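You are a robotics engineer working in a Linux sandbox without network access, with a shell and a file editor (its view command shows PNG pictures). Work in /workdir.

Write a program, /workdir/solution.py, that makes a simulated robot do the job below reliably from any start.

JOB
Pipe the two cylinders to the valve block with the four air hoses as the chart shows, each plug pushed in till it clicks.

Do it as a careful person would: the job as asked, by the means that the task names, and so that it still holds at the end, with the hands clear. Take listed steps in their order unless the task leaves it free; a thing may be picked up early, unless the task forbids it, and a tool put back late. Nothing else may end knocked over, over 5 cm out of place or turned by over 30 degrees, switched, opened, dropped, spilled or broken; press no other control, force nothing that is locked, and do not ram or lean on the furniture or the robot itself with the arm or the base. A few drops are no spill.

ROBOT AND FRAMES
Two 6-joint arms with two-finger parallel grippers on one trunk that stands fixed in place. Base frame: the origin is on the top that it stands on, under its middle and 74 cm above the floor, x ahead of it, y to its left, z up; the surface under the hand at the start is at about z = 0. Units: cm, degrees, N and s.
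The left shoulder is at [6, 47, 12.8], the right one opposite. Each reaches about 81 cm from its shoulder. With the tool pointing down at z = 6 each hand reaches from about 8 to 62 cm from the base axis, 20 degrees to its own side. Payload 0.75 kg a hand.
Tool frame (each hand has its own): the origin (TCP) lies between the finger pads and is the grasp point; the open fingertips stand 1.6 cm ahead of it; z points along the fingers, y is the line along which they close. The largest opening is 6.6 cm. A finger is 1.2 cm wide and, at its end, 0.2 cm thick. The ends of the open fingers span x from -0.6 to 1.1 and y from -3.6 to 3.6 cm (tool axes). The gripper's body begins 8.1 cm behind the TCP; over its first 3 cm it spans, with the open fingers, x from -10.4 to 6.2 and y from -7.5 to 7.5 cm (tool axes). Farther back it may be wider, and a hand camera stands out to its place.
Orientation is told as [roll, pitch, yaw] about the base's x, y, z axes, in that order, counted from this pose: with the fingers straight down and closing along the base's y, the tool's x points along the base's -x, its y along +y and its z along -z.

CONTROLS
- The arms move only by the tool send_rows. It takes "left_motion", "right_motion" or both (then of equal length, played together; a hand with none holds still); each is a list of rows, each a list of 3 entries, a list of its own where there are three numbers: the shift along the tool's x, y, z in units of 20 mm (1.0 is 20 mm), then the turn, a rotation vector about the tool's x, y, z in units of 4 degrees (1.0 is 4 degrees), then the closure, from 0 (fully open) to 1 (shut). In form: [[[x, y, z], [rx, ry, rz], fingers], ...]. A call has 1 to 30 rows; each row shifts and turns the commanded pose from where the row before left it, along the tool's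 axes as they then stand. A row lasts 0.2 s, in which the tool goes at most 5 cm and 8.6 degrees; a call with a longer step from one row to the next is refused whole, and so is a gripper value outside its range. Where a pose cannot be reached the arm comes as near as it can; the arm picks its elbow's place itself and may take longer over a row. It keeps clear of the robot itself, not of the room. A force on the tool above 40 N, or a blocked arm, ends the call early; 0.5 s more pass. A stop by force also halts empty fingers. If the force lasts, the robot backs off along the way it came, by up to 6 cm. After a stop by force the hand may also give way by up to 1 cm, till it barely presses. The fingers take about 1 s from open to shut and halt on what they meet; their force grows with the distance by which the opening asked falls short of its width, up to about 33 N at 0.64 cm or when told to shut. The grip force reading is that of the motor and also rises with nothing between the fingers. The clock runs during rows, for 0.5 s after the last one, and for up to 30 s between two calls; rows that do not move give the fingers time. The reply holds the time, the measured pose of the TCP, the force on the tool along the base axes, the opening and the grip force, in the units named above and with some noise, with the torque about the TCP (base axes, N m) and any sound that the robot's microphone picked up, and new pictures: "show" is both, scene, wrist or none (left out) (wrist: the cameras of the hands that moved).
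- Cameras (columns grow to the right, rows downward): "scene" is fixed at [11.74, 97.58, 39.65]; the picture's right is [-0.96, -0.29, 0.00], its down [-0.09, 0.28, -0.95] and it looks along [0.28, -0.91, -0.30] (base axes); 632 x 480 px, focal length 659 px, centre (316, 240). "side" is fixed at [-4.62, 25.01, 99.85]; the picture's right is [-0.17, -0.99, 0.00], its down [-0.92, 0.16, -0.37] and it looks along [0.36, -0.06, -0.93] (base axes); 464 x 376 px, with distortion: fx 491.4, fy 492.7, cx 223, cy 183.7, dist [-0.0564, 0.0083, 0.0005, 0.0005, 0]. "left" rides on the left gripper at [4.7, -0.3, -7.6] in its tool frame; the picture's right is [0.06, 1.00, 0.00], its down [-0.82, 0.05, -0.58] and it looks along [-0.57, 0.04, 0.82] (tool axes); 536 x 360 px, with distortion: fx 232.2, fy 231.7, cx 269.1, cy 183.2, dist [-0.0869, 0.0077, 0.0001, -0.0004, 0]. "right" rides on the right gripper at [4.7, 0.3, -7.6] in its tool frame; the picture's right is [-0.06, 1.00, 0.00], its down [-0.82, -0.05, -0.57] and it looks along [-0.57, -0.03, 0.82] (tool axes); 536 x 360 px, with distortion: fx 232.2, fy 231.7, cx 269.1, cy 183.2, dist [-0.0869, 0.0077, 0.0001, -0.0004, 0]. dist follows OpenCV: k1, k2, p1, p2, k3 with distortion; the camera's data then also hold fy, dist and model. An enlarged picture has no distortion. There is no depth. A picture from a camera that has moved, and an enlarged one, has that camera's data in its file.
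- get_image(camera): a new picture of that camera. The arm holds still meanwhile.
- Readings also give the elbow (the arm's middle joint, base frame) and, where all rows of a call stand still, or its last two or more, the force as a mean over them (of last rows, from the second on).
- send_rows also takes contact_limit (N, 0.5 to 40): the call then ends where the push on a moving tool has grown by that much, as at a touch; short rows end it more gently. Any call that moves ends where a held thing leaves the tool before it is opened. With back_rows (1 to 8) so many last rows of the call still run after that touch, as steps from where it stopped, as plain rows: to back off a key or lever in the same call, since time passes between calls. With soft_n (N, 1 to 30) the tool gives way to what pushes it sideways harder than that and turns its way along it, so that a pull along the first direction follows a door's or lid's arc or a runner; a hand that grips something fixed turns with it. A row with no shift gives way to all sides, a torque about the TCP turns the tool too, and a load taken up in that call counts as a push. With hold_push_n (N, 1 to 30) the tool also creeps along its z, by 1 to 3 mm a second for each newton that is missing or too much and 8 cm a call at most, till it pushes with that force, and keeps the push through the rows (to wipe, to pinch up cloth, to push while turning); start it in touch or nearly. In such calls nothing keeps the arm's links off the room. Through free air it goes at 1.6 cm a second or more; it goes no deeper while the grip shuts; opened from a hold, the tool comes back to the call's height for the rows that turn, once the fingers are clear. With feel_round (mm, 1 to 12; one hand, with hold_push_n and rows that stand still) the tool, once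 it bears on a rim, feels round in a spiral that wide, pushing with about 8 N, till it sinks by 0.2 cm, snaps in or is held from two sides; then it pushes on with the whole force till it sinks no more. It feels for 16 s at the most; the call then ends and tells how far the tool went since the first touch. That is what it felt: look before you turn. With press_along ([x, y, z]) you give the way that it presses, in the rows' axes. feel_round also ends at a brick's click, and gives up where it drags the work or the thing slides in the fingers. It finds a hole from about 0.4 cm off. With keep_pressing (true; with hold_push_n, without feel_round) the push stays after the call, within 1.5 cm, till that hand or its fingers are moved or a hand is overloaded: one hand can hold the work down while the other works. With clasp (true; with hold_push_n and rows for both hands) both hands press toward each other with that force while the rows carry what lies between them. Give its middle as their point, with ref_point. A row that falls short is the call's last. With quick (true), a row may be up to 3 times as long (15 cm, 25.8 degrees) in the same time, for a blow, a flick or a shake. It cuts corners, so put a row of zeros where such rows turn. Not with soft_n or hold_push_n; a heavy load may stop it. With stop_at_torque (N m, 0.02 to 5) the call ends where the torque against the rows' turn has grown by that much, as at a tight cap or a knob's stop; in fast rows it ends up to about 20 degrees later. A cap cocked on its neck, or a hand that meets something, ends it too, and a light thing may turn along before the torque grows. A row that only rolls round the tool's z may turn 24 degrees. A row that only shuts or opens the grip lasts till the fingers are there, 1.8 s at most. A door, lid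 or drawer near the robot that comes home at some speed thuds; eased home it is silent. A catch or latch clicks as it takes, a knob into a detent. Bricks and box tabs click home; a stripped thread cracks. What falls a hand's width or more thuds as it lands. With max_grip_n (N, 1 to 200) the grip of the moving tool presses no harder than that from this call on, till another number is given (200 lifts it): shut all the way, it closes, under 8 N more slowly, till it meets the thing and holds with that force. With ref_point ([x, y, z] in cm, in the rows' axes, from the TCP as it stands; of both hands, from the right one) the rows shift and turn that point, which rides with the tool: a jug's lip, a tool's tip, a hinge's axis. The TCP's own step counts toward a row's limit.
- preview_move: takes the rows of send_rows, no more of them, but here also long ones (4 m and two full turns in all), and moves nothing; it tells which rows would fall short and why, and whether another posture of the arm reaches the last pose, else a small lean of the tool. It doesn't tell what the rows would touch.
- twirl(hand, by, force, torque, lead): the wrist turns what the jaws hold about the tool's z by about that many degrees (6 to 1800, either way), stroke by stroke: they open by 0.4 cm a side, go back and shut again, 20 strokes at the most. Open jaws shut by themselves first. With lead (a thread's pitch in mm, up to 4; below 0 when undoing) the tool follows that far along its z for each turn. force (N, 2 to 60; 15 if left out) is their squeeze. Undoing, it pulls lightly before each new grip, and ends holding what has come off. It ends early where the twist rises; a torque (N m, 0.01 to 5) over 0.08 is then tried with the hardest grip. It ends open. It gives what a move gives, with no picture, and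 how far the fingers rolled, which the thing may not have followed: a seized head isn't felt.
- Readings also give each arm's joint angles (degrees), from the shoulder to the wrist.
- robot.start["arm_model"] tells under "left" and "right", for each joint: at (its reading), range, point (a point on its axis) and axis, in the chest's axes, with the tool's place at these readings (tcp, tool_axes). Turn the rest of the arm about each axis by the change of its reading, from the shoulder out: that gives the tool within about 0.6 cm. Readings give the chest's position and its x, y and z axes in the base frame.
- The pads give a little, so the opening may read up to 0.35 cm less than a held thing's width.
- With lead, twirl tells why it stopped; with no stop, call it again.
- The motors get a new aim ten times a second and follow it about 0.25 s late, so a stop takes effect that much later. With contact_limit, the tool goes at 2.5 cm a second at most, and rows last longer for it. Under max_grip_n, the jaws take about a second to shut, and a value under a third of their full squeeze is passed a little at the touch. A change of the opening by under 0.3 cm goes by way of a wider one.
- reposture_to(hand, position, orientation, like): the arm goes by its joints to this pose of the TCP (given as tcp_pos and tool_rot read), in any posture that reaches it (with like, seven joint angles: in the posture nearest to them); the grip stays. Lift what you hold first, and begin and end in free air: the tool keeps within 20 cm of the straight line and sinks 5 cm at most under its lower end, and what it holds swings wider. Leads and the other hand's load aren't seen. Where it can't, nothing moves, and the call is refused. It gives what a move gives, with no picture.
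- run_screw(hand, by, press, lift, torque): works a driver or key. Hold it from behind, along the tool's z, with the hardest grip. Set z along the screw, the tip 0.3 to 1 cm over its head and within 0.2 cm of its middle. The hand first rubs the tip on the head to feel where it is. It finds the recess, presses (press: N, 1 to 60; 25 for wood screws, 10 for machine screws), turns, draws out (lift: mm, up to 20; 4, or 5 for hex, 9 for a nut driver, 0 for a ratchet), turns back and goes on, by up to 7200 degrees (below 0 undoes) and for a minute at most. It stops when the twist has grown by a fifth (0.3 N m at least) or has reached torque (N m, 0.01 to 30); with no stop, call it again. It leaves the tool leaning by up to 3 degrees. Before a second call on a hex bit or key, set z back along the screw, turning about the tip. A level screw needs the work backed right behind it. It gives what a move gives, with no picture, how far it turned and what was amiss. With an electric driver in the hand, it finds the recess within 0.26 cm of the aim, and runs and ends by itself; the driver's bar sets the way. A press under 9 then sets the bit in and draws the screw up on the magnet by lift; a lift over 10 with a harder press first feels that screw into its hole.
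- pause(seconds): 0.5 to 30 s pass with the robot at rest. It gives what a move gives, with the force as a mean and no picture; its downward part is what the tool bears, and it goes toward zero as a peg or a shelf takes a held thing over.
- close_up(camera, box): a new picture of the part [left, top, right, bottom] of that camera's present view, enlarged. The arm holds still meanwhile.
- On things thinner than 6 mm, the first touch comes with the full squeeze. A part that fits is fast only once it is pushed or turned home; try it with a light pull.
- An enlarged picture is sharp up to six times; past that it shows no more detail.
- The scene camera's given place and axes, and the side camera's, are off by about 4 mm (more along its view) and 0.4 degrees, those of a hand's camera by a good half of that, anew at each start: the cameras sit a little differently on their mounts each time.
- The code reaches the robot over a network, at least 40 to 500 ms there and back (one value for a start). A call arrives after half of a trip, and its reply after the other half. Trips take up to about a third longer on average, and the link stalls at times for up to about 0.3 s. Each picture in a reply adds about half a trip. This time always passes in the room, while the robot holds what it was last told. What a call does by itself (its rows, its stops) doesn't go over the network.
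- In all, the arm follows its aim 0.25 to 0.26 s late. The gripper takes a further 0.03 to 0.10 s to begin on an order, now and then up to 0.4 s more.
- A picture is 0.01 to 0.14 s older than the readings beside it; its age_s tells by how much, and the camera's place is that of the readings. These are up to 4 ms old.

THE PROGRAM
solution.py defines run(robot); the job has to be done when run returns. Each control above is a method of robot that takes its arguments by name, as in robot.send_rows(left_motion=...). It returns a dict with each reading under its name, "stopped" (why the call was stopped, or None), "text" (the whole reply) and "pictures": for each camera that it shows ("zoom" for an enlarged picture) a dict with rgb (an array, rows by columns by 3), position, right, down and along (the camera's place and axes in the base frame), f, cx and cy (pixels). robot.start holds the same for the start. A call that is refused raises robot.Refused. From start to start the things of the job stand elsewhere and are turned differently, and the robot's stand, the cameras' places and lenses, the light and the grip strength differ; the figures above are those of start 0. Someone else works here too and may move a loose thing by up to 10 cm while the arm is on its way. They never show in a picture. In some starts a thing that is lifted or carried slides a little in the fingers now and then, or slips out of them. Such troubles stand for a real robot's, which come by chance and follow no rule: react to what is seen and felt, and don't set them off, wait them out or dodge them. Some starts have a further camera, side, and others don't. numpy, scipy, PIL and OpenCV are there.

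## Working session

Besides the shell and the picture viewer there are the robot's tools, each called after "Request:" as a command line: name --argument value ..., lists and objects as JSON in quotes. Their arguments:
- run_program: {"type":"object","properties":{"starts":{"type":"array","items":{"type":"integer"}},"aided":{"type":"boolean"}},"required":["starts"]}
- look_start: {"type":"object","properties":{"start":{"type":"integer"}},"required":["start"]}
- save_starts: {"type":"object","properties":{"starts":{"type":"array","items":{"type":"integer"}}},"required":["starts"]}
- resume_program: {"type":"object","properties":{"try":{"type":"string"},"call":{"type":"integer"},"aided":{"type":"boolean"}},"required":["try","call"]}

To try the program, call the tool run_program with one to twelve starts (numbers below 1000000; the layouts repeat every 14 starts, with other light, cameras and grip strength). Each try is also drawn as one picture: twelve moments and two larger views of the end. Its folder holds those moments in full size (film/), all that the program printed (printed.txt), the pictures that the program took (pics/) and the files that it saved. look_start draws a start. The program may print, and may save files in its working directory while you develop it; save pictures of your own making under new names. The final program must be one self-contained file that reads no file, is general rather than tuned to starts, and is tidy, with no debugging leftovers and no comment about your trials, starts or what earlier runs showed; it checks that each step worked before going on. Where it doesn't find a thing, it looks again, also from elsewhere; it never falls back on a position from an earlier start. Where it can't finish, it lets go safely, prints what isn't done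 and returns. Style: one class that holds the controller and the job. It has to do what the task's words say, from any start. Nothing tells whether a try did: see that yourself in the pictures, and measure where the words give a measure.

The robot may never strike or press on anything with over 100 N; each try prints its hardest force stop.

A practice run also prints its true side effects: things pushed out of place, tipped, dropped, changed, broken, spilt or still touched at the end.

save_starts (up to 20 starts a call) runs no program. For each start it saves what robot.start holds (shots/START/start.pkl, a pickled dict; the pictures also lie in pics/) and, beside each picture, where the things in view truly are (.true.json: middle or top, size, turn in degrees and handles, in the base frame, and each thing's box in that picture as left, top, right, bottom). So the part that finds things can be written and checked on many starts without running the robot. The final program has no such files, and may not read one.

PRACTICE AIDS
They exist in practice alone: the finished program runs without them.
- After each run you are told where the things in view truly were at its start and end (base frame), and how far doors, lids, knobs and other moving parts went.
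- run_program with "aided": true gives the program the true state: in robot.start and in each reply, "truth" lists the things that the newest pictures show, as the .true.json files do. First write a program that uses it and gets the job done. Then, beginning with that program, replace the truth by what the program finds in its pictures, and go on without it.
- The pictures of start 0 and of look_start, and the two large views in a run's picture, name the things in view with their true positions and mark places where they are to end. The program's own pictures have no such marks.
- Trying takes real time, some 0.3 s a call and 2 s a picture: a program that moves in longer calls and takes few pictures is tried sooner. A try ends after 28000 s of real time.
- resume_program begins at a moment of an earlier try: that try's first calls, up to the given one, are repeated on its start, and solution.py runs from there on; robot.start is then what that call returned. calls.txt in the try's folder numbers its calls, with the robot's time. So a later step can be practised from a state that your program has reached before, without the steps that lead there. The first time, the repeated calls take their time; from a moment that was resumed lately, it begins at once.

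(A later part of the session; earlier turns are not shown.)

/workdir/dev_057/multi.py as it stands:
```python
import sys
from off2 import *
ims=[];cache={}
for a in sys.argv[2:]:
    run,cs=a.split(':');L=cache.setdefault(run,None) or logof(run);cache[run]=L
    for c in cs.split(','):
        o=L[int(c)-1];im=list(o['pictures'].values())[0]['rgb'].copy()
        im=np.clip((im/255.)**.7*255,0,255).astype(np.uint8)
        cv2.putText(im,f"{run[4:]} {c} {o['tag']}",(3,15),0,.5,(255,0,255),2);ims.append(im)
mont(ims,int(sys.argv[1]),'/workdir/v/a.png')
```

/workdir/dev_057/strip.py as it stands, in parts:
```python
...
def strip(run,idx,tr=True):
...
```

View /workdir/v/a.png

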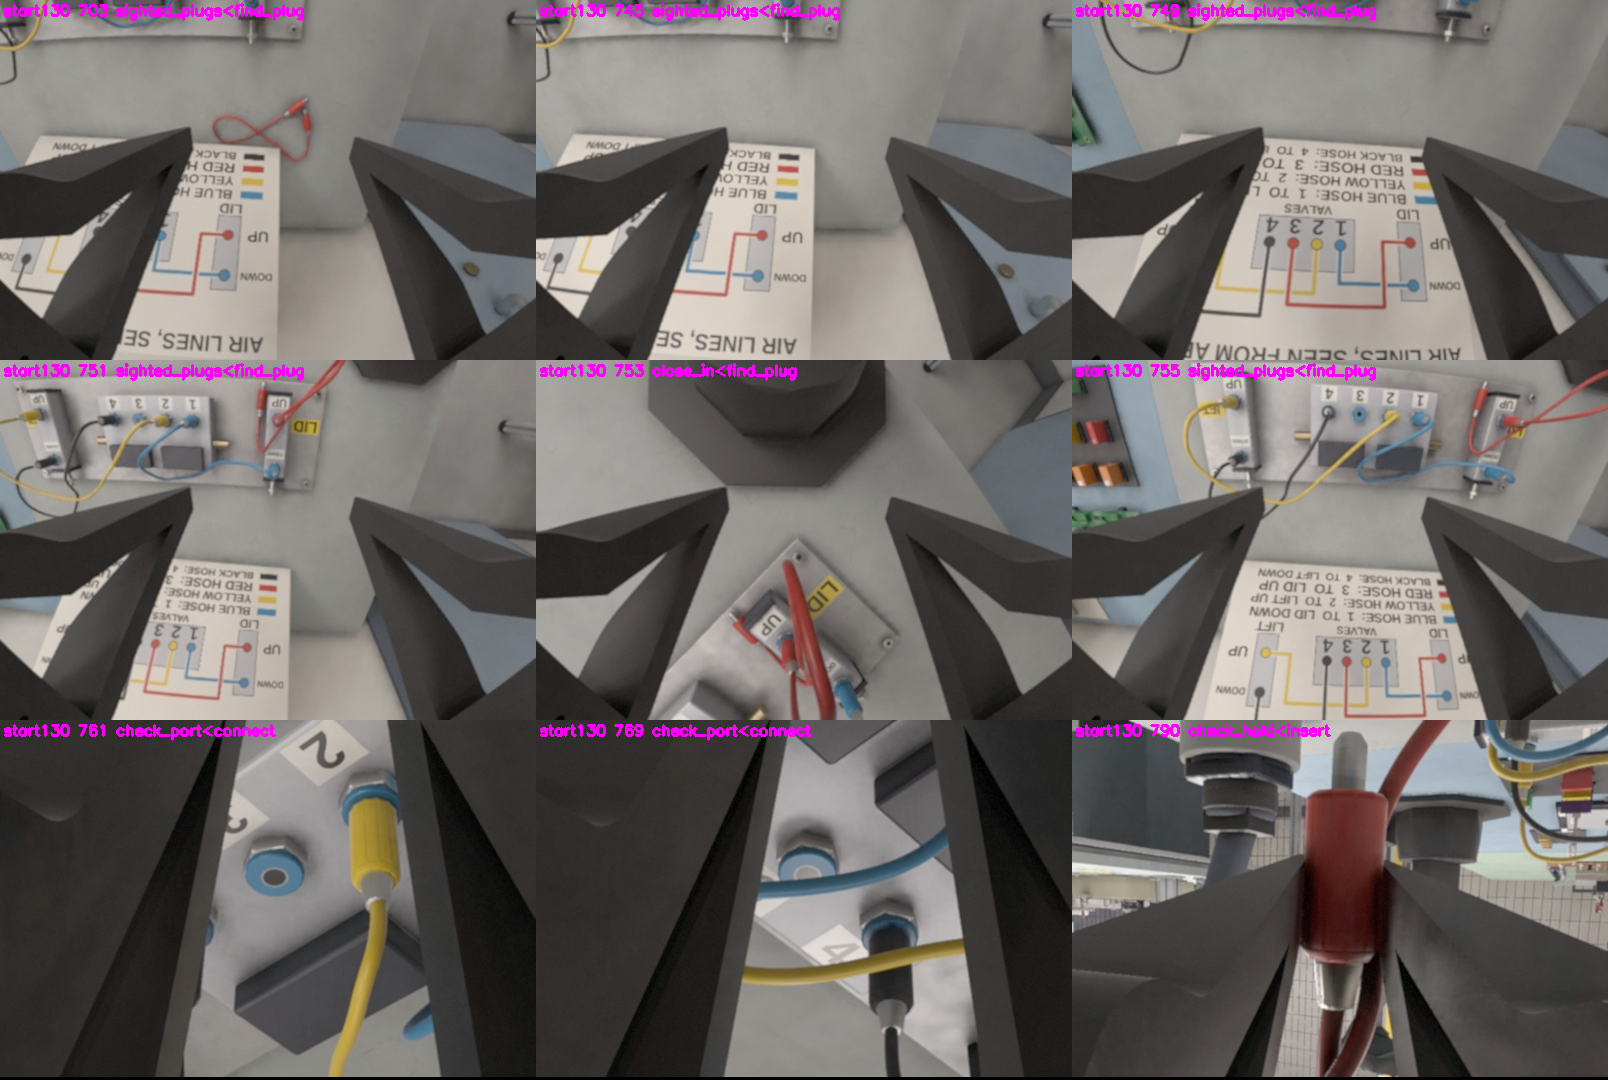

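```bash
cd /workdir; python - <<'E'
import glob,re
for f in sorted(glob.glob('runs/0[45]*/trace.txt')):
    L=open(f).read().split('\n')
    for i,l in enumerate(L):
        if '> FELT' in l:
            p=L[i-1]
            if 'it sank' in p: continue
            r=next((x for x in L[i:] if 'RESULT' in x or 'TROUBLE' in x),'')
            print(f[5:18],p[p.find('F ['):][:130],'|',l.strip(),'|',r.strip()[:50])
E
grep -h -A40 "> FELT" runs/05*/trace.txt | grep -c FELT; ls dev | grep -i res; grep -n "def adopt" -A16 dev/p3_arm.py; grep -n "def __init__" -A32 dev/p3_arm.py
```

```text
040_start29/t F [-6.0, 7.7, 8.8] w 1.17   ['the left tool went since the first touch: [0.15, -0.13, -0.44]'] | > FELT [ 0.14  0.11 -0.75] | > RESULT LID UP True [ 0.16  0.15 -0.96] [ 0.19  0
040_start29/t F [-0.7, -5.2, 3.4] w 1.18   ['the left tool went since the first touch: [-0.07, 0.19, -0.48]'] | > FELT [ 0.01  0.16 -0.55] | > RESULT LIFT UP True [ 0.    0.23 -0.99] [ 0.14  
040_start30/t F [-3.1, 2.1, 9.9] w 1.19   ['the left tool went since the first touch: [0.09, 0.08, -0.48]'] | > FELT [-0.01  0.02 -0.79] | > RESULT LID DOWN True [-0.03  0.04 -0.94] [ 0.03 
042_start45/t F [-1.3, 2.3, 11.4] w 1.18   ['the left tool went since the first touch: [-0.05, -0.09, -0.55]'] | > FELT [-0.05 -0.14 -0.78] | > RESULT LID UP True [-0.1  -0.18 -0.97] [ 0.03  0
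042_start49/t F [-3.7, 13.9, 12.6] w 1.17   ['the left tool went since the first touch: [0.05, 0.18, -0.68]'] | > FELT [ 0.1  -0.11 -0.65] | > RESULT LIFT UP False [ 0.2  -0.14 -1.41] [ 0.07 
049_start38/t F [-2.7, -1.8, 8.8] w 1.17   ['the left tool went since the first touch: [0.05, -0.2, -0.45]'] | > FELT [-0.01 -0.28 -0.79] | > RESULT LID UP True [-0.09 -0.26 -1.  ] [ 0.07  0
049_start57/t F [-3.6, -1.5, 15.4] w 1.18   ['the left tool went since the first touch: [0.0, -0.08, -0.25]'] | > FELT [-0.    0.06 -0.49] | > RESULT LID UP True [ 0.12  0.23 -0.96] [-0.09  0
049_start60/t F [2.5, -1.3, 9.5] w 1.19   ['the left tool went since the first touch: [-0.01, 0.0, -0.53]'] | > FELT [-0.04 -0.   -0.77] | > RESULT 3 True [-0.04  0.04 -1.  ] [-0.01  0.85  
055_start127/ F [-3.1, -10.8, 8.1] w 1.21   ['the left tool went since the first touch: [0.14, 0.15, -0.54]'] | > FELT [ 0.22  0.29 -0.81] | > RESULT LID UP True [ 0.22  0.31 -0.98] [ 0.04  0
055_start48/t F [-3.2, 0.1, 7.3] w 1.16   ['the left tool went since the first touch: [0.36, 0.15, -0.29]'] | > FELT [ 0.35  0.26 -0.55] | > RESULT LID UP True [ 0.35  0.36 -0.93] [-0.1   0
055_start48/t F [6.1, 0.5, 6.6] w 1.19   ['the left tool went since the first touch: [0.08, 0.06, -0.43]'] | > FELT [ 0.15  0.14 -0.69] | > RESULT LID UP True [ 0.15  0.25 -1.02] [-0.09  0
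055_start54/t F [3.8, -0.5, 8.1] w 1.22   ['the left tool went since the first touch: [-0.03, -0.02, -0.39]'] | > FELT [ 0.01  0.03 -0.67] | > RESULT LID UP False [-0.17  0.13 -1.31] [-0.8   
055_start57/t F [0.6, -5.2, 5.3] w 1.17   ['the left tool went since the first touch: [0.02, 0.04, -0.24]'] | > FELT [ 0.03  0.05 -0.52] | > RESULT LID UP True [ 0.06  0.17 -0.87] [-0.06  1
056_start48/t F [1.0, -1.6, 5.1] w 1.19   ['the left tool went since the first touch: [-0.02, 0.07, -0.48]'] | > FELT [-0.08 -0.02 -0.43] | > RESULT LIFT UP True [ 0.01  0.21 -0.93] [ 0.4   
057_start121/ F [-3.4, 1.0, 8.4] w 1.15   ['the left tool went since the first touch: [-0.03, -0.09, -0.08]'] | > FELT [-0.04 -0.   -0.1 ] | > RESULT 4 False [-0.04 -0.   -0.1 ] [0. 0. 0. 0. 
057_start121/ F [-2.8, 0.0, 10.4] w 1.16   ['the left tool went since the first touch: [-0.19, 0.08, -0.09]'] | > FELT [ 0.07 -0.18 -0.24] | > RESULT 4 False [ 0.07 -0.18 -0.24] [0. 0. 0. 0. 
057_start121/ F [0.8, 4.8, 7.8] w 1.16   ['the left tool went since the first touch: [-0.03, 0.04, -0.04]'] | > FELT [-0.02 -0.16 -0.2 ] | > RESULT 4 False [-0.02 -0.16 -0.2 ] [0. 0. 0. 0. 
057_start130/ F [-0.3, 1.5, 8.2] w 1.15   ['the left tool went since the first touch: [-0.25, 0.11, -0.69]'] | > FELT [-0.27  0.14 -0.73] | > TROUBLE stopped in row 1 (left hand): the force 
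107
308:    def adopt(self, x):
309-        """Takes a calibration: five joint offsets, the camera's shift and turn, the plate's place and yaw."""
310-        self.calibration = x
311-        self.offsets = np.r_[0, x[:5]]
312-        self.mount = self.told_mount[0] + x[5:8], turn(x[8:11]) @ self.told_mount[1]
313-        self.origin, self.plate_axes = np.r_[x[11:13], 0], spin(2, x[13])
314-
315-    def calibrate(self):
316-        """Fits the calibration to all sightings and returns their typical miss in pixels."""
317-        spread = np.r_[0.7, 0.7, 4, 4, 4, [0.25] * 3, [0.3] * 3, 1e3, 1e3, 1e3]
318-
319-        def misses(x):
320-            self.adopt(x)
321-            parts = [project(self.placed(view, view.read), np.array([self.port(name) for name in names])) - pixels
322-                     for view, names, pixels in self.sightings]
323-            if self.fingertips is not None:
324-                parts.append((project(self.in_hand(self.sightings[0][0]), FINGERTIPS) - self.fingertips) / 2)
8:    def __init__(self, robot, side='left', other=None):
9-        self.robot, self.side, self.shoulder = robot, side, SHOULDERS[side]
10-        self.sign = np.sign(self.shoulder[1])
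11-        self.other = other or type(self)(robot, 'right', self)
12-        self.troubles = RuntimeError, robot.Refused
13-        self.now = robot.start
14-        self.closure = 0.0
15-        self.lag = np.zeros(6)
16-        self.body = np.vstack([lattice(*box) for box in HAND_BOXES])
17-        picture = robot.start['pictures'][self.side]
18-        self.gains = grey_gains(picture['rgb'])
19-        place, axes = self.reading()
20-        camera_place, camera_axes = camera_pose(picture)
21-        self.told_mount = axes.T @ (camera_place - place), axes.T @ camera_axes
22-        self.sightings = []
23-        self.fingertips = None
24-        self.adopt(np.r_[np.zeros(11), 23, 15, 0])
25-        self.chart = np.array([CHART_EDGE, 0, 0])
26-        self.pinch_height = np.inf
27-        self.wanted, self.seated = {}, {}
28-        self.grip_angle = GRIP_ANGLE
29-        self.expect_hold()
30-        self.tried = []
31-        self.clicks = self.pops = 0
32-
33-    def note(self, *words):
34-        pass
35-
36-    def report(self, trouble):
37-        self.note('TROUBLE', trouble)
38-        print(f"At {self.now['time']:.0f} s: {trouble}")
39-
40-    # Kinematics
```

```bash
cd /workdir; n=$(grep -n "did not click" runs/057_start121/trace.txt | head -1 | cut -d: -f1); sed -n "$((n-85)),$((n+3))p" runs/057_start121/trace.txt | cut -c1-170
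```

```text
189 PIC check_hold<insert ('black', array([-1.8, -4. , 16. ]), 177)  
    > held [-0.05  0.04 -0.14] 54.4 0.3 [ 0.41  0.17 -0.1   0.98] 
    > entry 4 (0.8501441632918572, -25)
190 insert<connect 295.8 [-1.04 -4.94  9.37] F [-0.7, -0.1, 2.3] w 1.15   
191 PIC sight_port<insert ('black', array([-0.3, -5.3,  8.8]), 175)  
    > held [-0.11  0.03 -0.01] 49.0 0.1 [0.42 0.23 0.05 0.98] {'blue', 'red'}
    > port [0.08 0.02 0.01] 0.94 tip [ 0.02 -0.23  1.87] tilt [  5.49  -5.4  -56.48]
192 insert<connect 297.7 [-0.86 -4.97  8.86] F [-1.2, -0.7, -0.7] w 1.15   
193 creep<insert 298.7 [-0.92 -5.16  8.43] F [-1.1, 2.7, 4.2] w 1.15   
194 PIC sight_port<insert ('black', array([-0.3, -5.5,  7.8]), 178)  
    > held [-0.09  0.03 -0.08] 49.1 -0.2 [ 0.73  0.24 -0.03  0.97] {'yellow'}
    > port [ 0.1  0.  -0. ] 0.89 tip [-0.19 -0.21  0.84] tilt [  0.47  -1.87 -56.97]
195 creep<insert 300.4 [-0.94 -5.27  8.16] F [-3.9, 3.2, 2.9] w 1.15   
196 creep<insert 301.7 [-0.94 -5.26  8.02] F [-3.9, 1.1, 6.6] w 1.15   
197 creep<insert 302.7 [-0.94 -5.26  7.89] F [-4.3, -0.9, 7.9] w 1.15   
198 creep<insert 303.8 [-0.87 -5.15  8.01] F [-5.1, -4.6, 3.3] w 1.15   
199 creep<insert 304.9 [-0.75 -5.04  8.02] F [-4.0, -3.7, 4.1] w 1.15   
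    > aim [-0.03 -0.08  0.43]
200 enter<insert 305.9 [-0.72 -4.96  7.6 ] F [-5.5, 0.0, 10.3] w 1.15   
    > sunk [-0.01  0.05 -0.  ]
201 enter<insert 322.9 [-0.77 -5.05  7.5 ] F [-3.4, 1.0, 8.4] w 1.15   ['the left tool went since the first touch: [-0.03, -0.09, -0.08]']
    > FELT [-0.04 -0.   -0.1 ]
    > RESULT 4 False [-0.04 -0.   -0.1 ] [0. 0. 0. 0. 0. 0.]
202 lead<relax 323.9 [-0.76 -5.05  7.51] F [-3.3, 0.2, 9.4] w 1.15   
203 PIC sight_port<insert ('black', array([-0.1, -5.4,  6.9]), 177)  
    > held [-0.11  0.02 -0.01] 50.0 -0.1 [0.79 0.25 0.05 0.98] {'yellow'}
    > port [ 0.11  0.01 -0.  ] 0.84 tip [-0.   -0.03 -0.12] tilt [ -0.26   0.22 -57.  ]
204 lead<relax 325.7 [-0.76 -5.06  7.53] F [-2.7, 0.2, 9.1] w 1.15   
205 pull_up<insert 326.8 [-0.74 -4.57  7.97] F [-0.1, -5.3, -1.2] w 1.15   
206 pull_up<insert 327.8 [-0.26 -3.94  8.58] F [1.0, -4.6, -1.9] w 1.15   
207 PIC sight_port<insert ('black', array([ 0.4, -4.2,  8. ]), 178)  
    > held [-0.11  0.03 -0.03] 50.5 0.4 [0.67 0.32 0.03 0.99] {'yellow'}
    > port [ 0.09 -0.02  0.02] 0.96 tip [0.48 1.11 0.95] tilt [ -0.64  -0.51 -56.99]
208 creep<insert 329.5 [-0.66 -4.91  8.2 ] F [-1.8, 3.1, 1.3] w 1.15   
209 creep<insert 330.6 [-0.69 -5.15  8.29] F [0.0, 3.3, 0.4] w 1.15   
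210 PIC sight_port<insert ('black', array([-0.1, -5.5,  7.7]), 178)  
    > held [-0.1   0.03 -0.05] 51.9 0.0 [0.74 0.25 0.01 0.98] {'yellow'}
    > port [ 0.06 -0.03 -0.  ] 0.94 tip [ 0.01 -0.1   0.68] tilt [ -2.08  -0.32 -56.96]
211 creep<insert 332.3 [-0.81 -5.3   7.86] F [0.2, 2.1, 5.6] w 1.15   
212 creep<insert 333.6 [-0.74 -5.19  7.79] F [-1.1, -2.4, 4.7] w 1.15   
213 creep<insert 334.6 [-0.8  -4.98  7.74] F [-0.2, -0.9, 3.0] w 1.15   
214 creep<insert 335.7 [-0.67 -4.94  7.83] F [-2.9, -0.6, 1.6] w 1.15   
215 creep<insert 336.7 [-0.68 -5.06  7.91] F [-2.8, 1.2, -0.1] w 1.15   
216 creep<insert 337.8 [-0.67 -5.11  7.96] F [-2.3, 1.0, 0.4] w 1.15   
    > aim [ 0.03 -0.02  0.35]
217 enter<insert 338.8 [-0.74 -5.49  7.43] F [-4.2, 3.7, 9.0] w 1.15   
    > sunk [-0.02 -0.38 -0.19]
218 enter<insert 355.8 [-0.69 -5.26  7.36] F [-2.8, 0.0, 10.4] w 1.16   ['the left tool went since the first touch: [-0.19, 0.08, -0.09]']
    > FELT [ 0.07 -0.18 -0.24]
    > RESULT 4 False [ 0.07 -0.18 -0.24] [0. 0. 0. 0. 0. 0.]
219 lead<relax 356.8 [-0.68 -5.26  7.36] F [-1.9, -0.9, 11.0] w 1.16   
220 PIC sight_port<insert ('black', array([ 0. , -5.6,  6.8]), 177)  
    > held [-0.1   0.03 -0.08] 53.0 -0.1 [ 0.81  0.26 -0.02  0.98] {'yellow'}
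    > port [0.08 0.03 0.01] 0.81 tip [ 0.   -0.22 -0.23] tilt [ -2.04   0.55 -56.96]
221 lead<relax 358.6 [-0.65 -5.28  7.36] F [-2.0, 0.8, 10.6] w 1.16   
222 pull_up<insert 359.7 [-0.69 -4.94  7.66] F [-0.8, -5.2, 0.3] w 1.16   
223 pull_up<insert 360.8 [-0.43 -4.25  8.27] F [0.2, -4.8, -2.7] w 1.16   
224 PIC sight_port<insert ('black', array([ 0.2, -4.5,  7.7]), 177)  
    > held [-0.1   0.03 -0.09] 50.2 0.1 [ 0.76  0.31 -0.03  0.98] {'yellow'}
    > port [0.09 0.01 0.03] 0.97 tip [0.32 0.73 0.67] tilt [  0.42  -1.54 -56.98]
225 creep<insert 362.5 [-0.71 -4.56  8.07] F [-1.1, 4.1, 0.7] w 1.16   
226 creep<insert 363.5 [-0.69 -5.01  7.77] F [0.4, 4.7, 2.3] w 1.16   
227 creep<insert 364.6 [-0.76 -5.24  7.95] F [0.3, 0.8, -0.7] w 1.16   
228 PIC sight_port<insert ('black', array([-0.2, -5.6,  7.4]), 177)  
    > held [-0.1   0.03 -0.07] 52.7 -0.0 [ 0.78  0.28 -0.01  0.98] {'yellow'}
    > port [ 0.07 -0.03  0.01] 0.93 tip [-0.07 -0.18  0.36] tilt [ -2.02  -0.13 -56.96]
229 creep<insert 366.4 [-0.75 -5.23  7.99] F [0.4, -2.2, -0.1] w 1.16   
230 creep<insert 367.5 [-0.78 -4.96  7.73] F [0.3, -5.3, 0.2] w 1.16   
231 creep<insert 368.5 [-0.66 -4.96  7.8 ] F [-0.2, -1.7, -0.6] w 1.16   
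232 creep<insert 369.5 [-0.45 -4.9   7.88] F [-0.8, -0.7, -1.0] w 1.16   
233 creep<insert 370.5 [-0.45 -4.95  7.94] F [-0.7, -0.2, -0.7] w 1.16   
234 creep<insert 371.5 [-0.57 -5.08  7.97] F [-0.2, 0.3, -0.5] w 1.16   
    > aim [ 0.14 -0.02  0.38]
235 enter<insert 372.6 [-0.72 -5.28  7.44] F [-1.0, 1.1, 6.6] w 1.16   
    > sunk [-0.02 -0.19 -0.16]
236 enter<insert 389.6 [-0.76 -5.3   7.39] F [0.8, 4.8, 7.8] w 1.16   ['the left tool went since the first touch: [-0.03, 0.04, -0.04]']
    > FELT [-0.02 -0.16 -0.2 ]
    > RESULT 4 False [-0.02 -0.16 -0.2 ] [0. 0. 0. 0. 0. 0.]
237 lead<relax 390.7 [-0.75 -5.31  7.4 ] F [1.0, 4.7, 7.7] w 1.16   
238 PIC sight_port<insert ('black', array([-0.1, -5.6,  6.8]), 177)  
    > held [-0.12  0.03 -0.03] 51.0 -0.3 [0.87 0.27 0.03 0.97] {'yellow'}
    > port [0.06 0.02 0.02] 0.84 tip [ 0.09 -0.27 -0.21] tilt [ -0.03  -0.48 -57.  ]
239 lead<relax 392.5 [-0.73 -5.39  7.39] F [-0.8, 2.3, 7.7] w 1.16   
240 pull_up<insert 393.5 [-0.93 -5.18  7.68] F [2.2, -4.8, -1.1] w 1.16   
241 pull_up<insert 394.5 [-1.23 -4.88  8.51] F [1.1, -3.8, -1.2] w 1.16   
    > TROUBLE the plug did not click into 4
At 394 s: the plug did not click into 4
242 lead<relax 395.6 [-1.59 -5.    8.24] F [0.7, -0.2, 1.9] w 1.16   
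243 lay_down<let_go 402.6 [17.24  5.45  3.37] F [-0.5, -0.2, 3.6] w 1.16   
```

```bash
cd /workdir; n=$(grep -n "^189 PIC" runs/057_start121/trace.txt | head -1 | cut -d: -f1); sed -n "$((n-190)),$((n))p" runs/057_start121/trace.txt | grep -E "PIC|>" | cut -c1-170 | tail -85; grep -n "def fit_held_plug" -A32 dev/p2_see.py;  grep -n "def fit_lying_plug" -A32 dev/p2_see.py; grep -n "def find_lying_plugs" -A62 dev/p2_see.py
```

```text
60 PIC check_hold<insert ('black', array([  4.4, -15.1,  14.9]), 2)  
    > held [ 0.14  0.02 -0.1 ] 58.8 -0.1 [ 0.44  0.64 -0.16  0.99] 
    > entry LIFT DOWN (0.7350057777980619, -30)
62 PIC sight_port<insert ('black', array([  5.4, -16.5,   9. ]), 2)  
    > held [ 0.12  0.02 -0.05] 57.7 -0.1 [ 0.7   0.39 -0.1   0.99] 
    > port [0.11 0.02 0.03] 0.97 tip [-0.12 -0.17  2.14] tilt [  1.67  -3.03 -56.89]
64 PIC sight_port<insert ('black', array([  5.5, -16.5,   7.5]), 1)  
    > held [ 0.11  0.02 -0.05] 57.1 0.0 [ 0.69  0.66 -0.1   0.99] {'blue'}
    > port [0.12 0.02 0.  ] 0.98 tip [-0.07 -0.11  0.65] tilt [  1.88  -1.92 -56.94]
    > aim [ 0.02 -0.06  0.2 ]
    > sunk [ 0.01 -0.02 -0.23]
    > sunk [-0.02  0.   -0.32]
    > push 8 [-0.04 -0.03 -0.66] [ 0.03  0.45 -0.04 -0.41 -0.02  0.21] False
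    > push 12 [-0.04 -0.   -1.11] [ 0.02  1.   -0.14 -0.46 -0.03  0.  ] False
    > push 15 [-0.04 -0.01 -1.13] [ 0.01  1.02 -0.2  -0.24 -0.08 -0.21] True
    > RESULT LIFT DOWN True [-0.04 -0.01 -1.13] [-0.01  2.8   1.75  1.68 -0.38  0.21]
    > entry 4 (0.6156498647343649, -25)
77 PIC sighted_plugs<find_plug ('blue', array([20.4, 14.5,  0.6]), 90)  
    > plug 0.9 [18.66 11.1   0.65] 88 0 (0.0, True)
79 PIC close_in<find_plug ('black', array([18.8, 11.2,  0.9]), 96)  
    > near 0.79 [47.7  27.57  0.65] [0.17 0.98 0.  ]
80 PIC measure_lying<close_in ('black', array([18.8, 11.2,  0.9]), 96)  
    > lying [46.98 27.    0.76] [0.1  0.99 0.  ] 0.59 clutter [0.1  0.32 0.  ]
    > down [-0.02 -0.02 -0.19]
91 PIC close_in<find_plug ('black', array([19.6, 11. ,  0.9]), 96)  
    > near 0.84 [47.9  26.75  0.65] [0.17 0.98 0.  ]
92 PIC measure_lying<close_in ('black', array([19.6, 11. ,  0.9]), 96)  
    > lying [47.81 26.74  0.68] [0.12 0.99 0.  ] 0.62 clutter [0.37 0.83 0.  ]
    > down [0.6  0.1  0.94]
    > TROUBLE the fingers are blocked on their way down
    > entry 4 (0.6156498647343649, -25)
102 PIC sighted_plugs<find_plug ('red', array([16.4, 27.2,  0.7]), 90)  
    > plug 1.11 [19.61 10.83  0.65] 72 1 (0.0, True)
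104 PIC close_in<find_plug ('black', array([19.6, 11. ,  0.9]), 96)  
    > near 0.9 [47.82 26.76  0.65] [0.17 0.98 0.  ]
105 PIC measure_lying<close_in ('black', array([19.6, 11. ,  0.9]), 96)  
    > lying [47.83 26.76  0.73] [0.12 0.99 0.  ] 0.61 clutter [0.44 0.9  0.  ]
    > down [-0.05  0.06 -0.11]
115 PIC close_in<find_plug ('black', array([20. , 10.7,  0.9]), 96)  
    > near 0.8 [48.26 26.24  0.65] [ 0.17 -0.98  0.  ]
118 PIC close_in<find_plug ('black', array([20. , 10.7,  0.9]), 96)  
    > near 0.88 [48.35 26.27  0.65] [0.17 0.98 0.  ]
121 PIC close_in<find_plug ('black', array([20. , 10.7,  0.9]), 96)  
    > near 0.88 [48.36 26.35  0.65] [0.17 0.98 0.  ]
122 PIC measure_lying<close_in ('black', array([20. , 10.7,  0.9]), 96)  
    > lying [48.27 26.47  0.74] [0.12 0.99 0.  ] 0.59 clutter [0.41 0.77 0.  ]
    > down [ 0.5  -0.06  0.8 ]
    > TROUBLE the fingers are blocked on their way down
    > entry 4 (0.6156498647343649, -25)
132 PIC sighted_plugs<find_plug ('red', array([16.4, 26.8,  0.7]), 90)  
    > plug 1.07 [20.06 10.51  0.65] 72 1 (0.0, True)
134 PIC close_in<find_plug ('black', array([20. , 10.7,  0.9]), 96)  
    > near 0.85 [48.47 26.35  0.65] [0.17 0.98 0.  ]
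135 PIC measure_lying<close_in ('black', array([20. , 10.7,  0.9]), 96)  
    > lying [48.27 26.45  0.78] [0.12 0.99 0.  ] 0.58 clutter [0.35 0.55 0.  ]
    > down [ 0.09 -0.1  -0.16]
145 PIC close_in<find_plug ('black', array([20.7, 10.4,  0.9]), 96)  
    > near 0.89 [48.96 26.11  0.65] [ 0.17 -0.98  0.  ]
148 PIC close_in<find_plug ('black', array([20.7, 10.4,  0.9]), 96)  
    > near 0.98 [48.99 25.9   0.65] [ 0.17 -0.98  0.  ]
149 PIC measure_lying<close_in ('black', array([20.7, 10.4,  0.9]), 96)  
    > lying [48.8  26.04  0.74] [-0.13 -0.99 -0.  ] 0.51 clutter [0.47 0.   0.54]
    > down [ 0.04  0.02 -0.07]
160 PIC close_in<find_plug ('black', array([21.1, 10.2,  0.9]), 96)  
    > near 0.88 [49.46 25.72  0.65] [ 0.17 -0.98  0.  ]
161 PIC measure_lying<close_in ('black', array([21.1, 10.2,  0.9]), 96)  
    > lying [49.27 25.83  0.8 ] [-0.16 -0.99 -0.  ] 0.49 clutter [0.44 0.   0.39]
    > down [ 0.01 -0.03 -0.14]
171 PIC close_in<find_plug ('black', array([21.1, 10.2,  0.9]), 96)  
    > near 0.9 [49.41 25.98  0.65] [ 0.03 -1.    0.  ]
172 PIC measure_lying<close_in ('black', array([21.1, 10.2,  0.9]), 96)  
    > lying [49.25 25.81  0.76] [-0.15 -0.99 -0.  ] 0.52 clutter [0.44 0.   0.38]
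    > grasp 0.8 0 60 1
175 PIC measure_lying<take ('black', array([21.1, 10.2,  0.9]), 96)  
    > lying [49.26 25.83  0.64] [-0.17 -0.99 -0.  ] 0.48 clutter [0.44 0.   0.32]
    > down [ 0.16 -0.12  0.09]
183 PIC check_hold<take ('black', array([21.3, 10.3,  7.3]), 96)  
    > held [-0.01  0.   -0.28] 48.7 -1.6 [ 0.25  0.38 -0.24  0.98] {'blue', 'red'}
185 PIC check_hold<carries_other_hose ('black', array([18.8, 10.6,  8.2]), 96)  
    > held [-0.1   0.02 -0.01] 49.0 -0.3 [0.69 0.17 0.04 0.99] {'red'}
187 PIC check_hold<carries_other_hose ('black', array([19.3, 12.9, 10.2]), 96)  
    > held [-0.1   0.02 -0.01] 49.0 -0.2 [0.71 0.24 0.04 0.99] {'blue'}
    > entry 4 (0.8379066998979889, -25)
    > entry 4 (0.8379066998979889, -25)
189 PIC check_hold<insert ('black', array([-1.8, -4. , 16. ]), 177)  
172:def fit_held_plug(view, colour, centre, along):
173-    """The plug between the fingers. The view, the expected pose and the result are in the tool's frame.
174-    It is sought by its colour and, as the background may share that, also where it is expected, by any edges."""
175-    frame = frame_of(along, np.eye(3)[1])
176-    trials = trial_poses(np.arange(-1.6, 1.61, 0.08), (-0.2, -0.1, 0, 0.1, 0.2), np.arange(-0.9, 1, 0.3),
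177-                         (-20, 0, 20), 0)
178-    start = best_start(view, colour, BARREL, centre, frame, trials) * [1, 1, 1, 0.5, 1]
179-    tinted, edged = (fit_parts(view, colour, ((BARREL, sign, 1), (FERRULE, 0, 0.5), (PIN, 0, 0.5)), centre, frame,
180-                               np.array([1, 0.1, 0.5, 5, 2]), start * sign) for sign in (1, 0))
181-    return edged if edged.support + edged.metal > tinted.support + tinted.metal + 0.25 else tinted
182-
183-
184-def fit_port(view, top, doubt, hidden=()):
185-    """The middle of the port that is expected at top."""
186-    frame = frame_of(UP, np.cross(UP, top - view.place))
187-    span = np.linspace(-doubt, doubt, int(doubt * 20) + 1)
188-    start = best_start(view, 'blue', COLLAR, top, frame, trial_poses(span, span, 0, 0, 0))
189-    return fit_parts(view, 'blue', ((COLLAR, 1, 1), (MOUTH, -1, 1)), top, frame,
190-                     np.array([0.1, 0.25, 0.2, 0.3, 0.3]), start, hidden=hidden)
191-
192-
193-def fit_lying_plug(view, colour, centre, along, doubt, hidden=()):
194-    """The loose plug that is expected at centre, seen from above."""
195-    frame = frame_of(along, np.cross(UP, along))
196-    if colour == 'black':
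197-        span = np.arange(-doubt - 0.5, doubt + 0.5, 0.06)
198-        start = best_dark_start(view, centre, frame, trial_poses(span, span, 0, 0, np.arange(-18, 19, 4.5)))
199-    else:
200-        span = np.linspace(-doubt, doubt, 13)
201-        start = best_start(view, colour, BARREL, centre, frame, trial_poses(span, span, 0, 0, np.arange(-18, 19, 6)))
202-    return fit_parts(view, colour, ((BARREL, 1, 1), (FERRULE, 0, 0.5), (PIN, 0, 0.3)), centre, frame,
203-                     np.array([1, 1, 0.4, 2, 10]), start, (4, 3, 2) if colour == 'black' else (8, 5, 3, 2), hidden)
204-
193:def fit_lying_plug(view, colour, centre, along, doubt, hidden=()):
194-    """The loose plug that is expected at centre, seen from above."""
195-    frame = frame_of(along, np.cross(UP, along))
196-    if colour == 'black':
197-        span = np.arange(-doubt - 0.5, doubt + 0.5, 0.06)
198-        start = best_dark_start(view, centre, frame, trial_poses(span, span, 0, 0, np.arange(-18, 19, 4.5)))
199-    else:
200-        span = np.linspace(-doubt, doubt, 13)
201-        start = best_start(view, colour, BARREL, centre, frame, trial_poses(span, span, 0, 0, np.arange(-18, 19, 6)))
202-    return fit_parts(view, colour, ((BARREL, 1, 1), (FERRULE, 0, 0.5), (PIN, 0, 0.3)), centre, frame,
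203-                     np.array([1, 1, 0.4, 2, 10]), start, (4, 3, 2) if colour == 'black' else (8, 5, 3, 2), hidden)
204-
205-
206-def plug_over_port(view, colour, top):
207-    """Tells whether a barrel of the colour shows over a port, and whether it reaches right down to the collar."""
208-    near = level(heading_of(view.place - top))
209-    frame = frame_of(-UP, np.cross(UP, near))
210-    barrel = project(view, top + UP * 1.3 + turned(BARREL) @ frame.T)
211-    top = fit_port(view, top, 0.3, [cv2.convexHull(barrel.astype(np.float32))]).centre
212-    row = top + near * 0.63 + np.outer(np.linspace(-0.12, 0.12, 5), frame[:, 1])
213-    spots = np.array([row + UP * height for height in (0.32, 0.38, 0.44, 0.5, 1.7, 2.0, 2.3)])
214-    tinted = sample(tint(view.rgb, colour)[1], project(view, spots)).mean(1) > 0.6
215-    trials = trial_poses(np.arange(-0.9, 0.2, 0.05), np.linspace(-0.15, 0.15, 7), 0, 0, (-4, 0, 4))
216-    start = best_start(view, colour, BARREL, top + UP * 1.3, frame, trials)
217-    fit = fit_parts(view, colour, ((BARREL, 1, 1), (FERRULE, 0, 0.5)), top + UP * 1.3, frame,
218-                    np.array([1, 0.1, 0.01, 6, 3]), start, (4, 3, 2))
219-    upward = frame_of(unit(view.place - top), UP)[:, 1]
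220-    gap = (fit.centre + fit.along * 1.2 - top) @ upward / upward[2]
221-    return tinted[4:].all(), tinted[:4].all() and gap < 0.19
222-
223-
224-def covered(view, solids, grow=0):
225-    """A picture that is 1 where one of the convex solids shows."""
235:def find_lying_plugs(view, colour, hidden, doubtful, cell=0.16):
236-    """Plugs of a colour on the table as (score, centre, along): a barrel with a hose at one end only.
237-    The picture is masked where hidden, and counts less where doubtful."""
238-    corner = np.r_[view.place[:2] - 36, PLUG_RADIUS]
239-    steps = np.arange(0, 72, cell)
240-    table = corner + np.stack([*np.meshgrid(steps, steps), np.zeros((len(steps),) * 2)], -1)
241-    pixels = project(view, table)
242-    slant = (table - view.place) @ view.axes
243-    shown = in_picture(view, pixels) & (slant[..., 2] > 0.55 * np.linalg.norm(slant, axis=-1))
244-    shown &= sample(hidden, pixels) < 0.5
245-    if not shown.any():
246-        return []
247-    flat = sample(view.rgb, pixels)
248-    amount, likeness = tint(flat, colour)
249-    if colour == 'black':
250-        filled = np.where(shown, -amount, np.median(-amount[shown])).clip(0, 255).astype(np.uint8)
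251-        amount, least, cut = 1 + amount / (cv2.medianBlur(filled, 45) + 1.0), 0.55, 0.6
252-        amount = ndimage.grey_closing(amount, 3)
253-        likeness = 1 - np.max([tint(flat, other)[1] for other in COLOURS[1:]], 0)
254-    else:
255-        likeness, least, cut = ndimage.maximum_filter(likeness, 3), 15, 0.45
256-    strongest = ndimage.maximum_filter(cv2.GaussianBlur(amount * likeness * shown, (0, 0), 1.5), 13)
257-    share = np.clip((amount / np.maximum(strongest, least) - cut) / 0.25, 0, 1)
258-    likeness = (share * likeness * shown).astype(np.float32)
259-    blobs = cv2.GaussianBlur(likeness, (0, 0), 0.45 / cell)
260-    peaks = np.argwhere((blobs == ndimage.maximum_filter(blobs, 9)) & (blobs > 0.45))[:, ::-1]
261-    peaks = peaks[np.argsort(-blobs[peaks[:, 1], peaks[:, 0]])[:60]]
262-    shifts = (np.arange(-4, 5) + 1j * np.arange(-4, 5)[:, None]).ravel()
263-    headings = np.exp(1j * np.radians(np.arange(0, 360, 8)))
264-    found = []
265-    for peak in peaks:
266-        middles, ways = (a.reshape(-1, 1) for a in np.meshgrid(peak[0] + 1j * peak[1] + shifts, headings))
267-
268-        def seen(along, across):
269-            spots = middles + ways * (np.array(along)[:, None] + 1j * np.array(across)).ravel() / cell
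270-            return sample(likeness, np.stack([spots.real, spots.imag], -1)).reshape(-1, len(along), len(across))
271-
272-        def line(sign):
273-            return seen(sign * np.array([2.5, 3.0, 3.5, 4.0]), np.arange(-0.6, 0.61, 0.2)).max(2).mean(1)
274-
275-        body = seen((-1.1, -0.7, -0.3, 0.2, 0.6, 1), (-0.42, 0, 0.42))
276-        barrel = np.min([part.mean((1, 2)) for part in (body[:, :3], body[:, 3:], body[..., ::2])], 0)
277-        beside = seen((-0.9, -0.3, 0.3, 0.9), (-1, 1)).mean((1, 2)) + seen((-1.8, 1.65), (-0.55, 0.55)).mean((1, 2))
278-        ferrule = seen((-1.8, -1.6), (-0.15, 0, 0.15)).min((1, 2))
279-        scores = barrel - 0.6 * beside + 0.25 * (line(-1) - line(1)) - 0.2 * ferrule
280-        best = scores.argmax()
281-        middle, way = middles[best, 0] * cell, ways[best, 0]
282-        centre = corner + [middle.real, middle.imag, 0]
283-        score = scores[best] - 0.25 * sample(doubtful, project(view, centre[None, None]))[0, 0]
284-        found.append((score, centre, np.array([way.real, way.imag, 0])))
285-    found.sort(key=lambda plug: -plug[0])
286-    return [plug for k, plug in enumerate(found)
287-            if plug[0] > 0.5 and all(np.linalg.norm(plug[1] - better[1]) > 1.2 for better in found[:k])]
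288-
289-
290-def find_fingertips(brightest, expected):
291-    """The outer corners of the two open fingers, in a picture that holds each pixel's brightest value."""
292-    corners = []
293-    for (u, v), inward in zip(expected, (1, -1)):
294-        offsets = np.stack(np.meshgrid(np.arange(-22, 22, 0.25), np.arange(-22, 22, 0.25)), -1)
295-        patch = sample(brightest, offsets + [u, v])
296-        dark = patch < (np.percentile(patch, 8) + np.percentile(patch, 60)) / 2
297-        labels = ndimage.label(ndimage.binary_opening(dark, iterations=2))[0]
```

```bash
cd /workdir/dev; python multi.py 3 057_start121:122,145,149,172,183,189 2>&1 | tail -3; cat held_collect.py held_test.py; grep -n -E "^(BARREL|FERRULE|PIN|PLUG_HALF|HELD)" p1_geo.py p2_see.py; grep -n "def fit_parts" -A48 p2_see.py
```

```text
from off2 import *
import os
D=[]
ROW={1:18.3,6:18.3,12:18.3,2:28.3,7:28.3,9:28.3,10:28.3}
for run in sorted(glob.glob('/workdir/runs/03[6-9]*')+glob.glob('/workdir/runs/040*')):
    name=os.path.basename(run)
    if not os.path.exists(run+'/log.pkl'): continue
    try: a,L=restore(name)
    except Exception as e: print(name,e);continue
    row=ROW.get(int(name.split('start')[1])%14,23.3);k=0
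    for i,o in enumerate(L,1):
        if not o.get('pictures') or not o['tag'].startswith(('check_hold','sight_port')) or i>700: continue
        v=at(a,L,i)
        if not .95<a.opening()<1.4: continue
        P=v.tool[0]+v.tool[1]@HELD_CENTRE
        T=[(t['name'].split()[0],a.on_plate(*(np.array(t['centre'])-[row,15,0]))) for t in o['truth'] if t['name'].endswith('hose plug')]
        if not T: continue
        c,p=min(T,key=lambda t:np.linalg.norm(t[1]-P))
        if np.linalg.norm(p-P)>2: continue
        h=a.in_hand(v);h.rgb=np.clip(h.rgb,0,255).astype(np.uint8)
        D.append(dict(run=name,i=i,tag=o['tag'],colour=c,view=h,true=(p-v.tool[0])@v.tool[1]));k+=1
    print(name,k,end='; ')
pickle.dump(D,open('/workdir/held.pkl','wb'));print(len(D),Counter(d['colour'] for d in D))
from off2 import *
import sys,p2_see
D=pickle.load(open('/workdir/held.pkl','rb'))
cols=sys.argv[1].split(',');bad=[];E=[];S=[]
for d in D:
    if d['colour'] not in cols or d['run']=='037_start26': continue
    v=SimpleNamespace(**vars(d['view']));v.rgb=v.rgb.astype(np.float32)
    f=fit_held_plug(v,d['colour'],HELD_CENTRE,HELD_ALONG)
    e=f.centre-d['true'];E.append(e);S.append(f.support);d['f']=f;d['v']=v;d['e']=e
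E=np.array(E);m=np.median(E,0);n=np.linalg.norm(E-m,axis=1)
print(len(E),'median',m,'pct',np.percentile(n,[50,75,90,95,99]),'>0.5:',(n>.5).sum(),'support',np.percentile(S,[1,5,25,50]))
sel=sorted((d for d in D if 'f' in d),key=lambda d:-np.linalg.norm(d['e']-m))[:16]
ims=[overlay(d['v'],[d['f']],'')[:,118:418].copy() for d in sel]
for im,d in zip(ims,sel): cv2.putText(im,f"{d['run'][:3]}s{d['run'][9:]} {d['i']} e{np.linalg.norm(d['e']-m):.2f} s{d['f'].support:.2f}",(3,15),0,.5,(255,0,255),2)
mont(ims,8,'/workdir/v/a.png')
p1_geo.py:30:BARREL = ((1.235, 0.555), (1.15, 0.632), (-1.16, 0.632), (-1.36, 0.485))
p1_geo.py:31:PIN = ((2.21, 0.15), (1.98, 0.27), (1.235, 0.27))
p1_geo.py:32:FERRULE = ((-1.36, 0.41), (-2.16, 0.29))
p1_geo.py:64:HELD_ALONG = np.array([np.sin(np.radians(GRIP_ANGLE)), 0, np.cos(np.radians(GRIP_ANGLE))])
p1_geo.py:65:HELD_CENTRE = UP * GRIP_AHEAD + HELD_ALONG * 0.15
110:def fit_parts(view, colour, parts, centre, frame, spread, start=np.zeros(5), reaches=(8, 5, 3, 2), hidden=()):
111-    """Fits turned parts, given as (profile, sign of the edge, weight), to the picture's edges. The five
112-    unknowns are shifts along the frame's axes and tilts about its last two; spread is how far each may be off."""
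113-    amount, likeness = tint(view.rgb, colour)
114-    grey = view.rgb.mean(-1)
115-
116-    def placed(x, points):
117-        return centre + (x[:3] + points @ turn([0, x[3], x[4]]).T) @ frame.T
118-
119-    x = np.array(start, float)
120-    for reach in reaches:
121-        found, covers = [], list(hidden)
122-        for profile, sign, weight in parts:
123-            points, normals, hull = outline(view, lambda p: placed(x, p), profile)
124-            pixels = project(view, placed(x, points))
125-            offsets, strength = find_edges(amount if sign else grey, likeness, pixels, normals, reach, sign)
126-            shown = in_picture(view, pixels, 4) & outside(pixels, hidden if sign else covers)
127-            found.append((points, normals, pixels + normals * offsets[:, None], strength * shown * weight))
128-            covers.append(hull)
129-        points, normals, edges, weights = (np.concatenate(column) for column in zip(*found))
130-
131-        def misses(x):
132-            return ((project(view, placed(x, points)) - edges) * normals).sum(1)
133-
134-        for _ in range(4):
135-            miss = misses(x)
136-            trust = np.sqrt(weights / (1 + (miss / (0.25 * reach)) ** 2)) / 0.9
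137-            pull = 1 / spread / np.sqrt(1 + (x / spread / 2) ** 2)
138-            slopes = np.array([(misses(x + d) - miss) * 1e3 for d in np.eye(5) / 1e3]).T
139-            x = x - np.linalg.lstsq(np.vstack([slopes * trust[:, None], np.diag(pull)]),
140-                                    np.r_[miss * trust, x * pull], rcond=None)[0]
141-    agree = np.split(weights * (abs(misses(x)) < 1.2), [len(found[0][0])])
142-    return SimpleNamespace(centre=placed(x, np.zeros(3)), along=frame @ turn([0, x[3], x[4]])[:, 0],
143-                           support=agree[0].mean(), metal=agree[1].mean() / parts[1][2], hulls=covers[len(hidden):])
144-
145-
146-def edge_steps(view, image, profile, centre, frame, trials, margin):
147-    """For each trial pose, given as for fit_parts: by how much the image falls across the part's silhouette."""
148-    points, normals, _ = outline(view, lambda p: centre + p @ frame.T, profile, 6)
149-    turns = Rotation.from_rotvec(trials[:, 2:] * [0, 1, 1], degrees=True).as_matrix()
150-    pixels = project(view, centre + (trials[:, None, :3] + points @ turns.transpose(0, 2, 1)) @ frame.T)
151-    return sample(image, pixels - normals * margin) - sample(image, pixels + normals * margin)
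152-
153-
154-def best_start(view, colour, profile, centre, frame, trials):
155-    """The trial pose whose silhouette best encloses the colour."""
156-    likeness = cv2.GaussianBlur(tint(view.rgb, colour)[1], (0, 0), 1.5)
157-    return trials[edge_steps(view, likeness, profile, centre, frame, trials, 3).mean(1).argmax()]
158-
```

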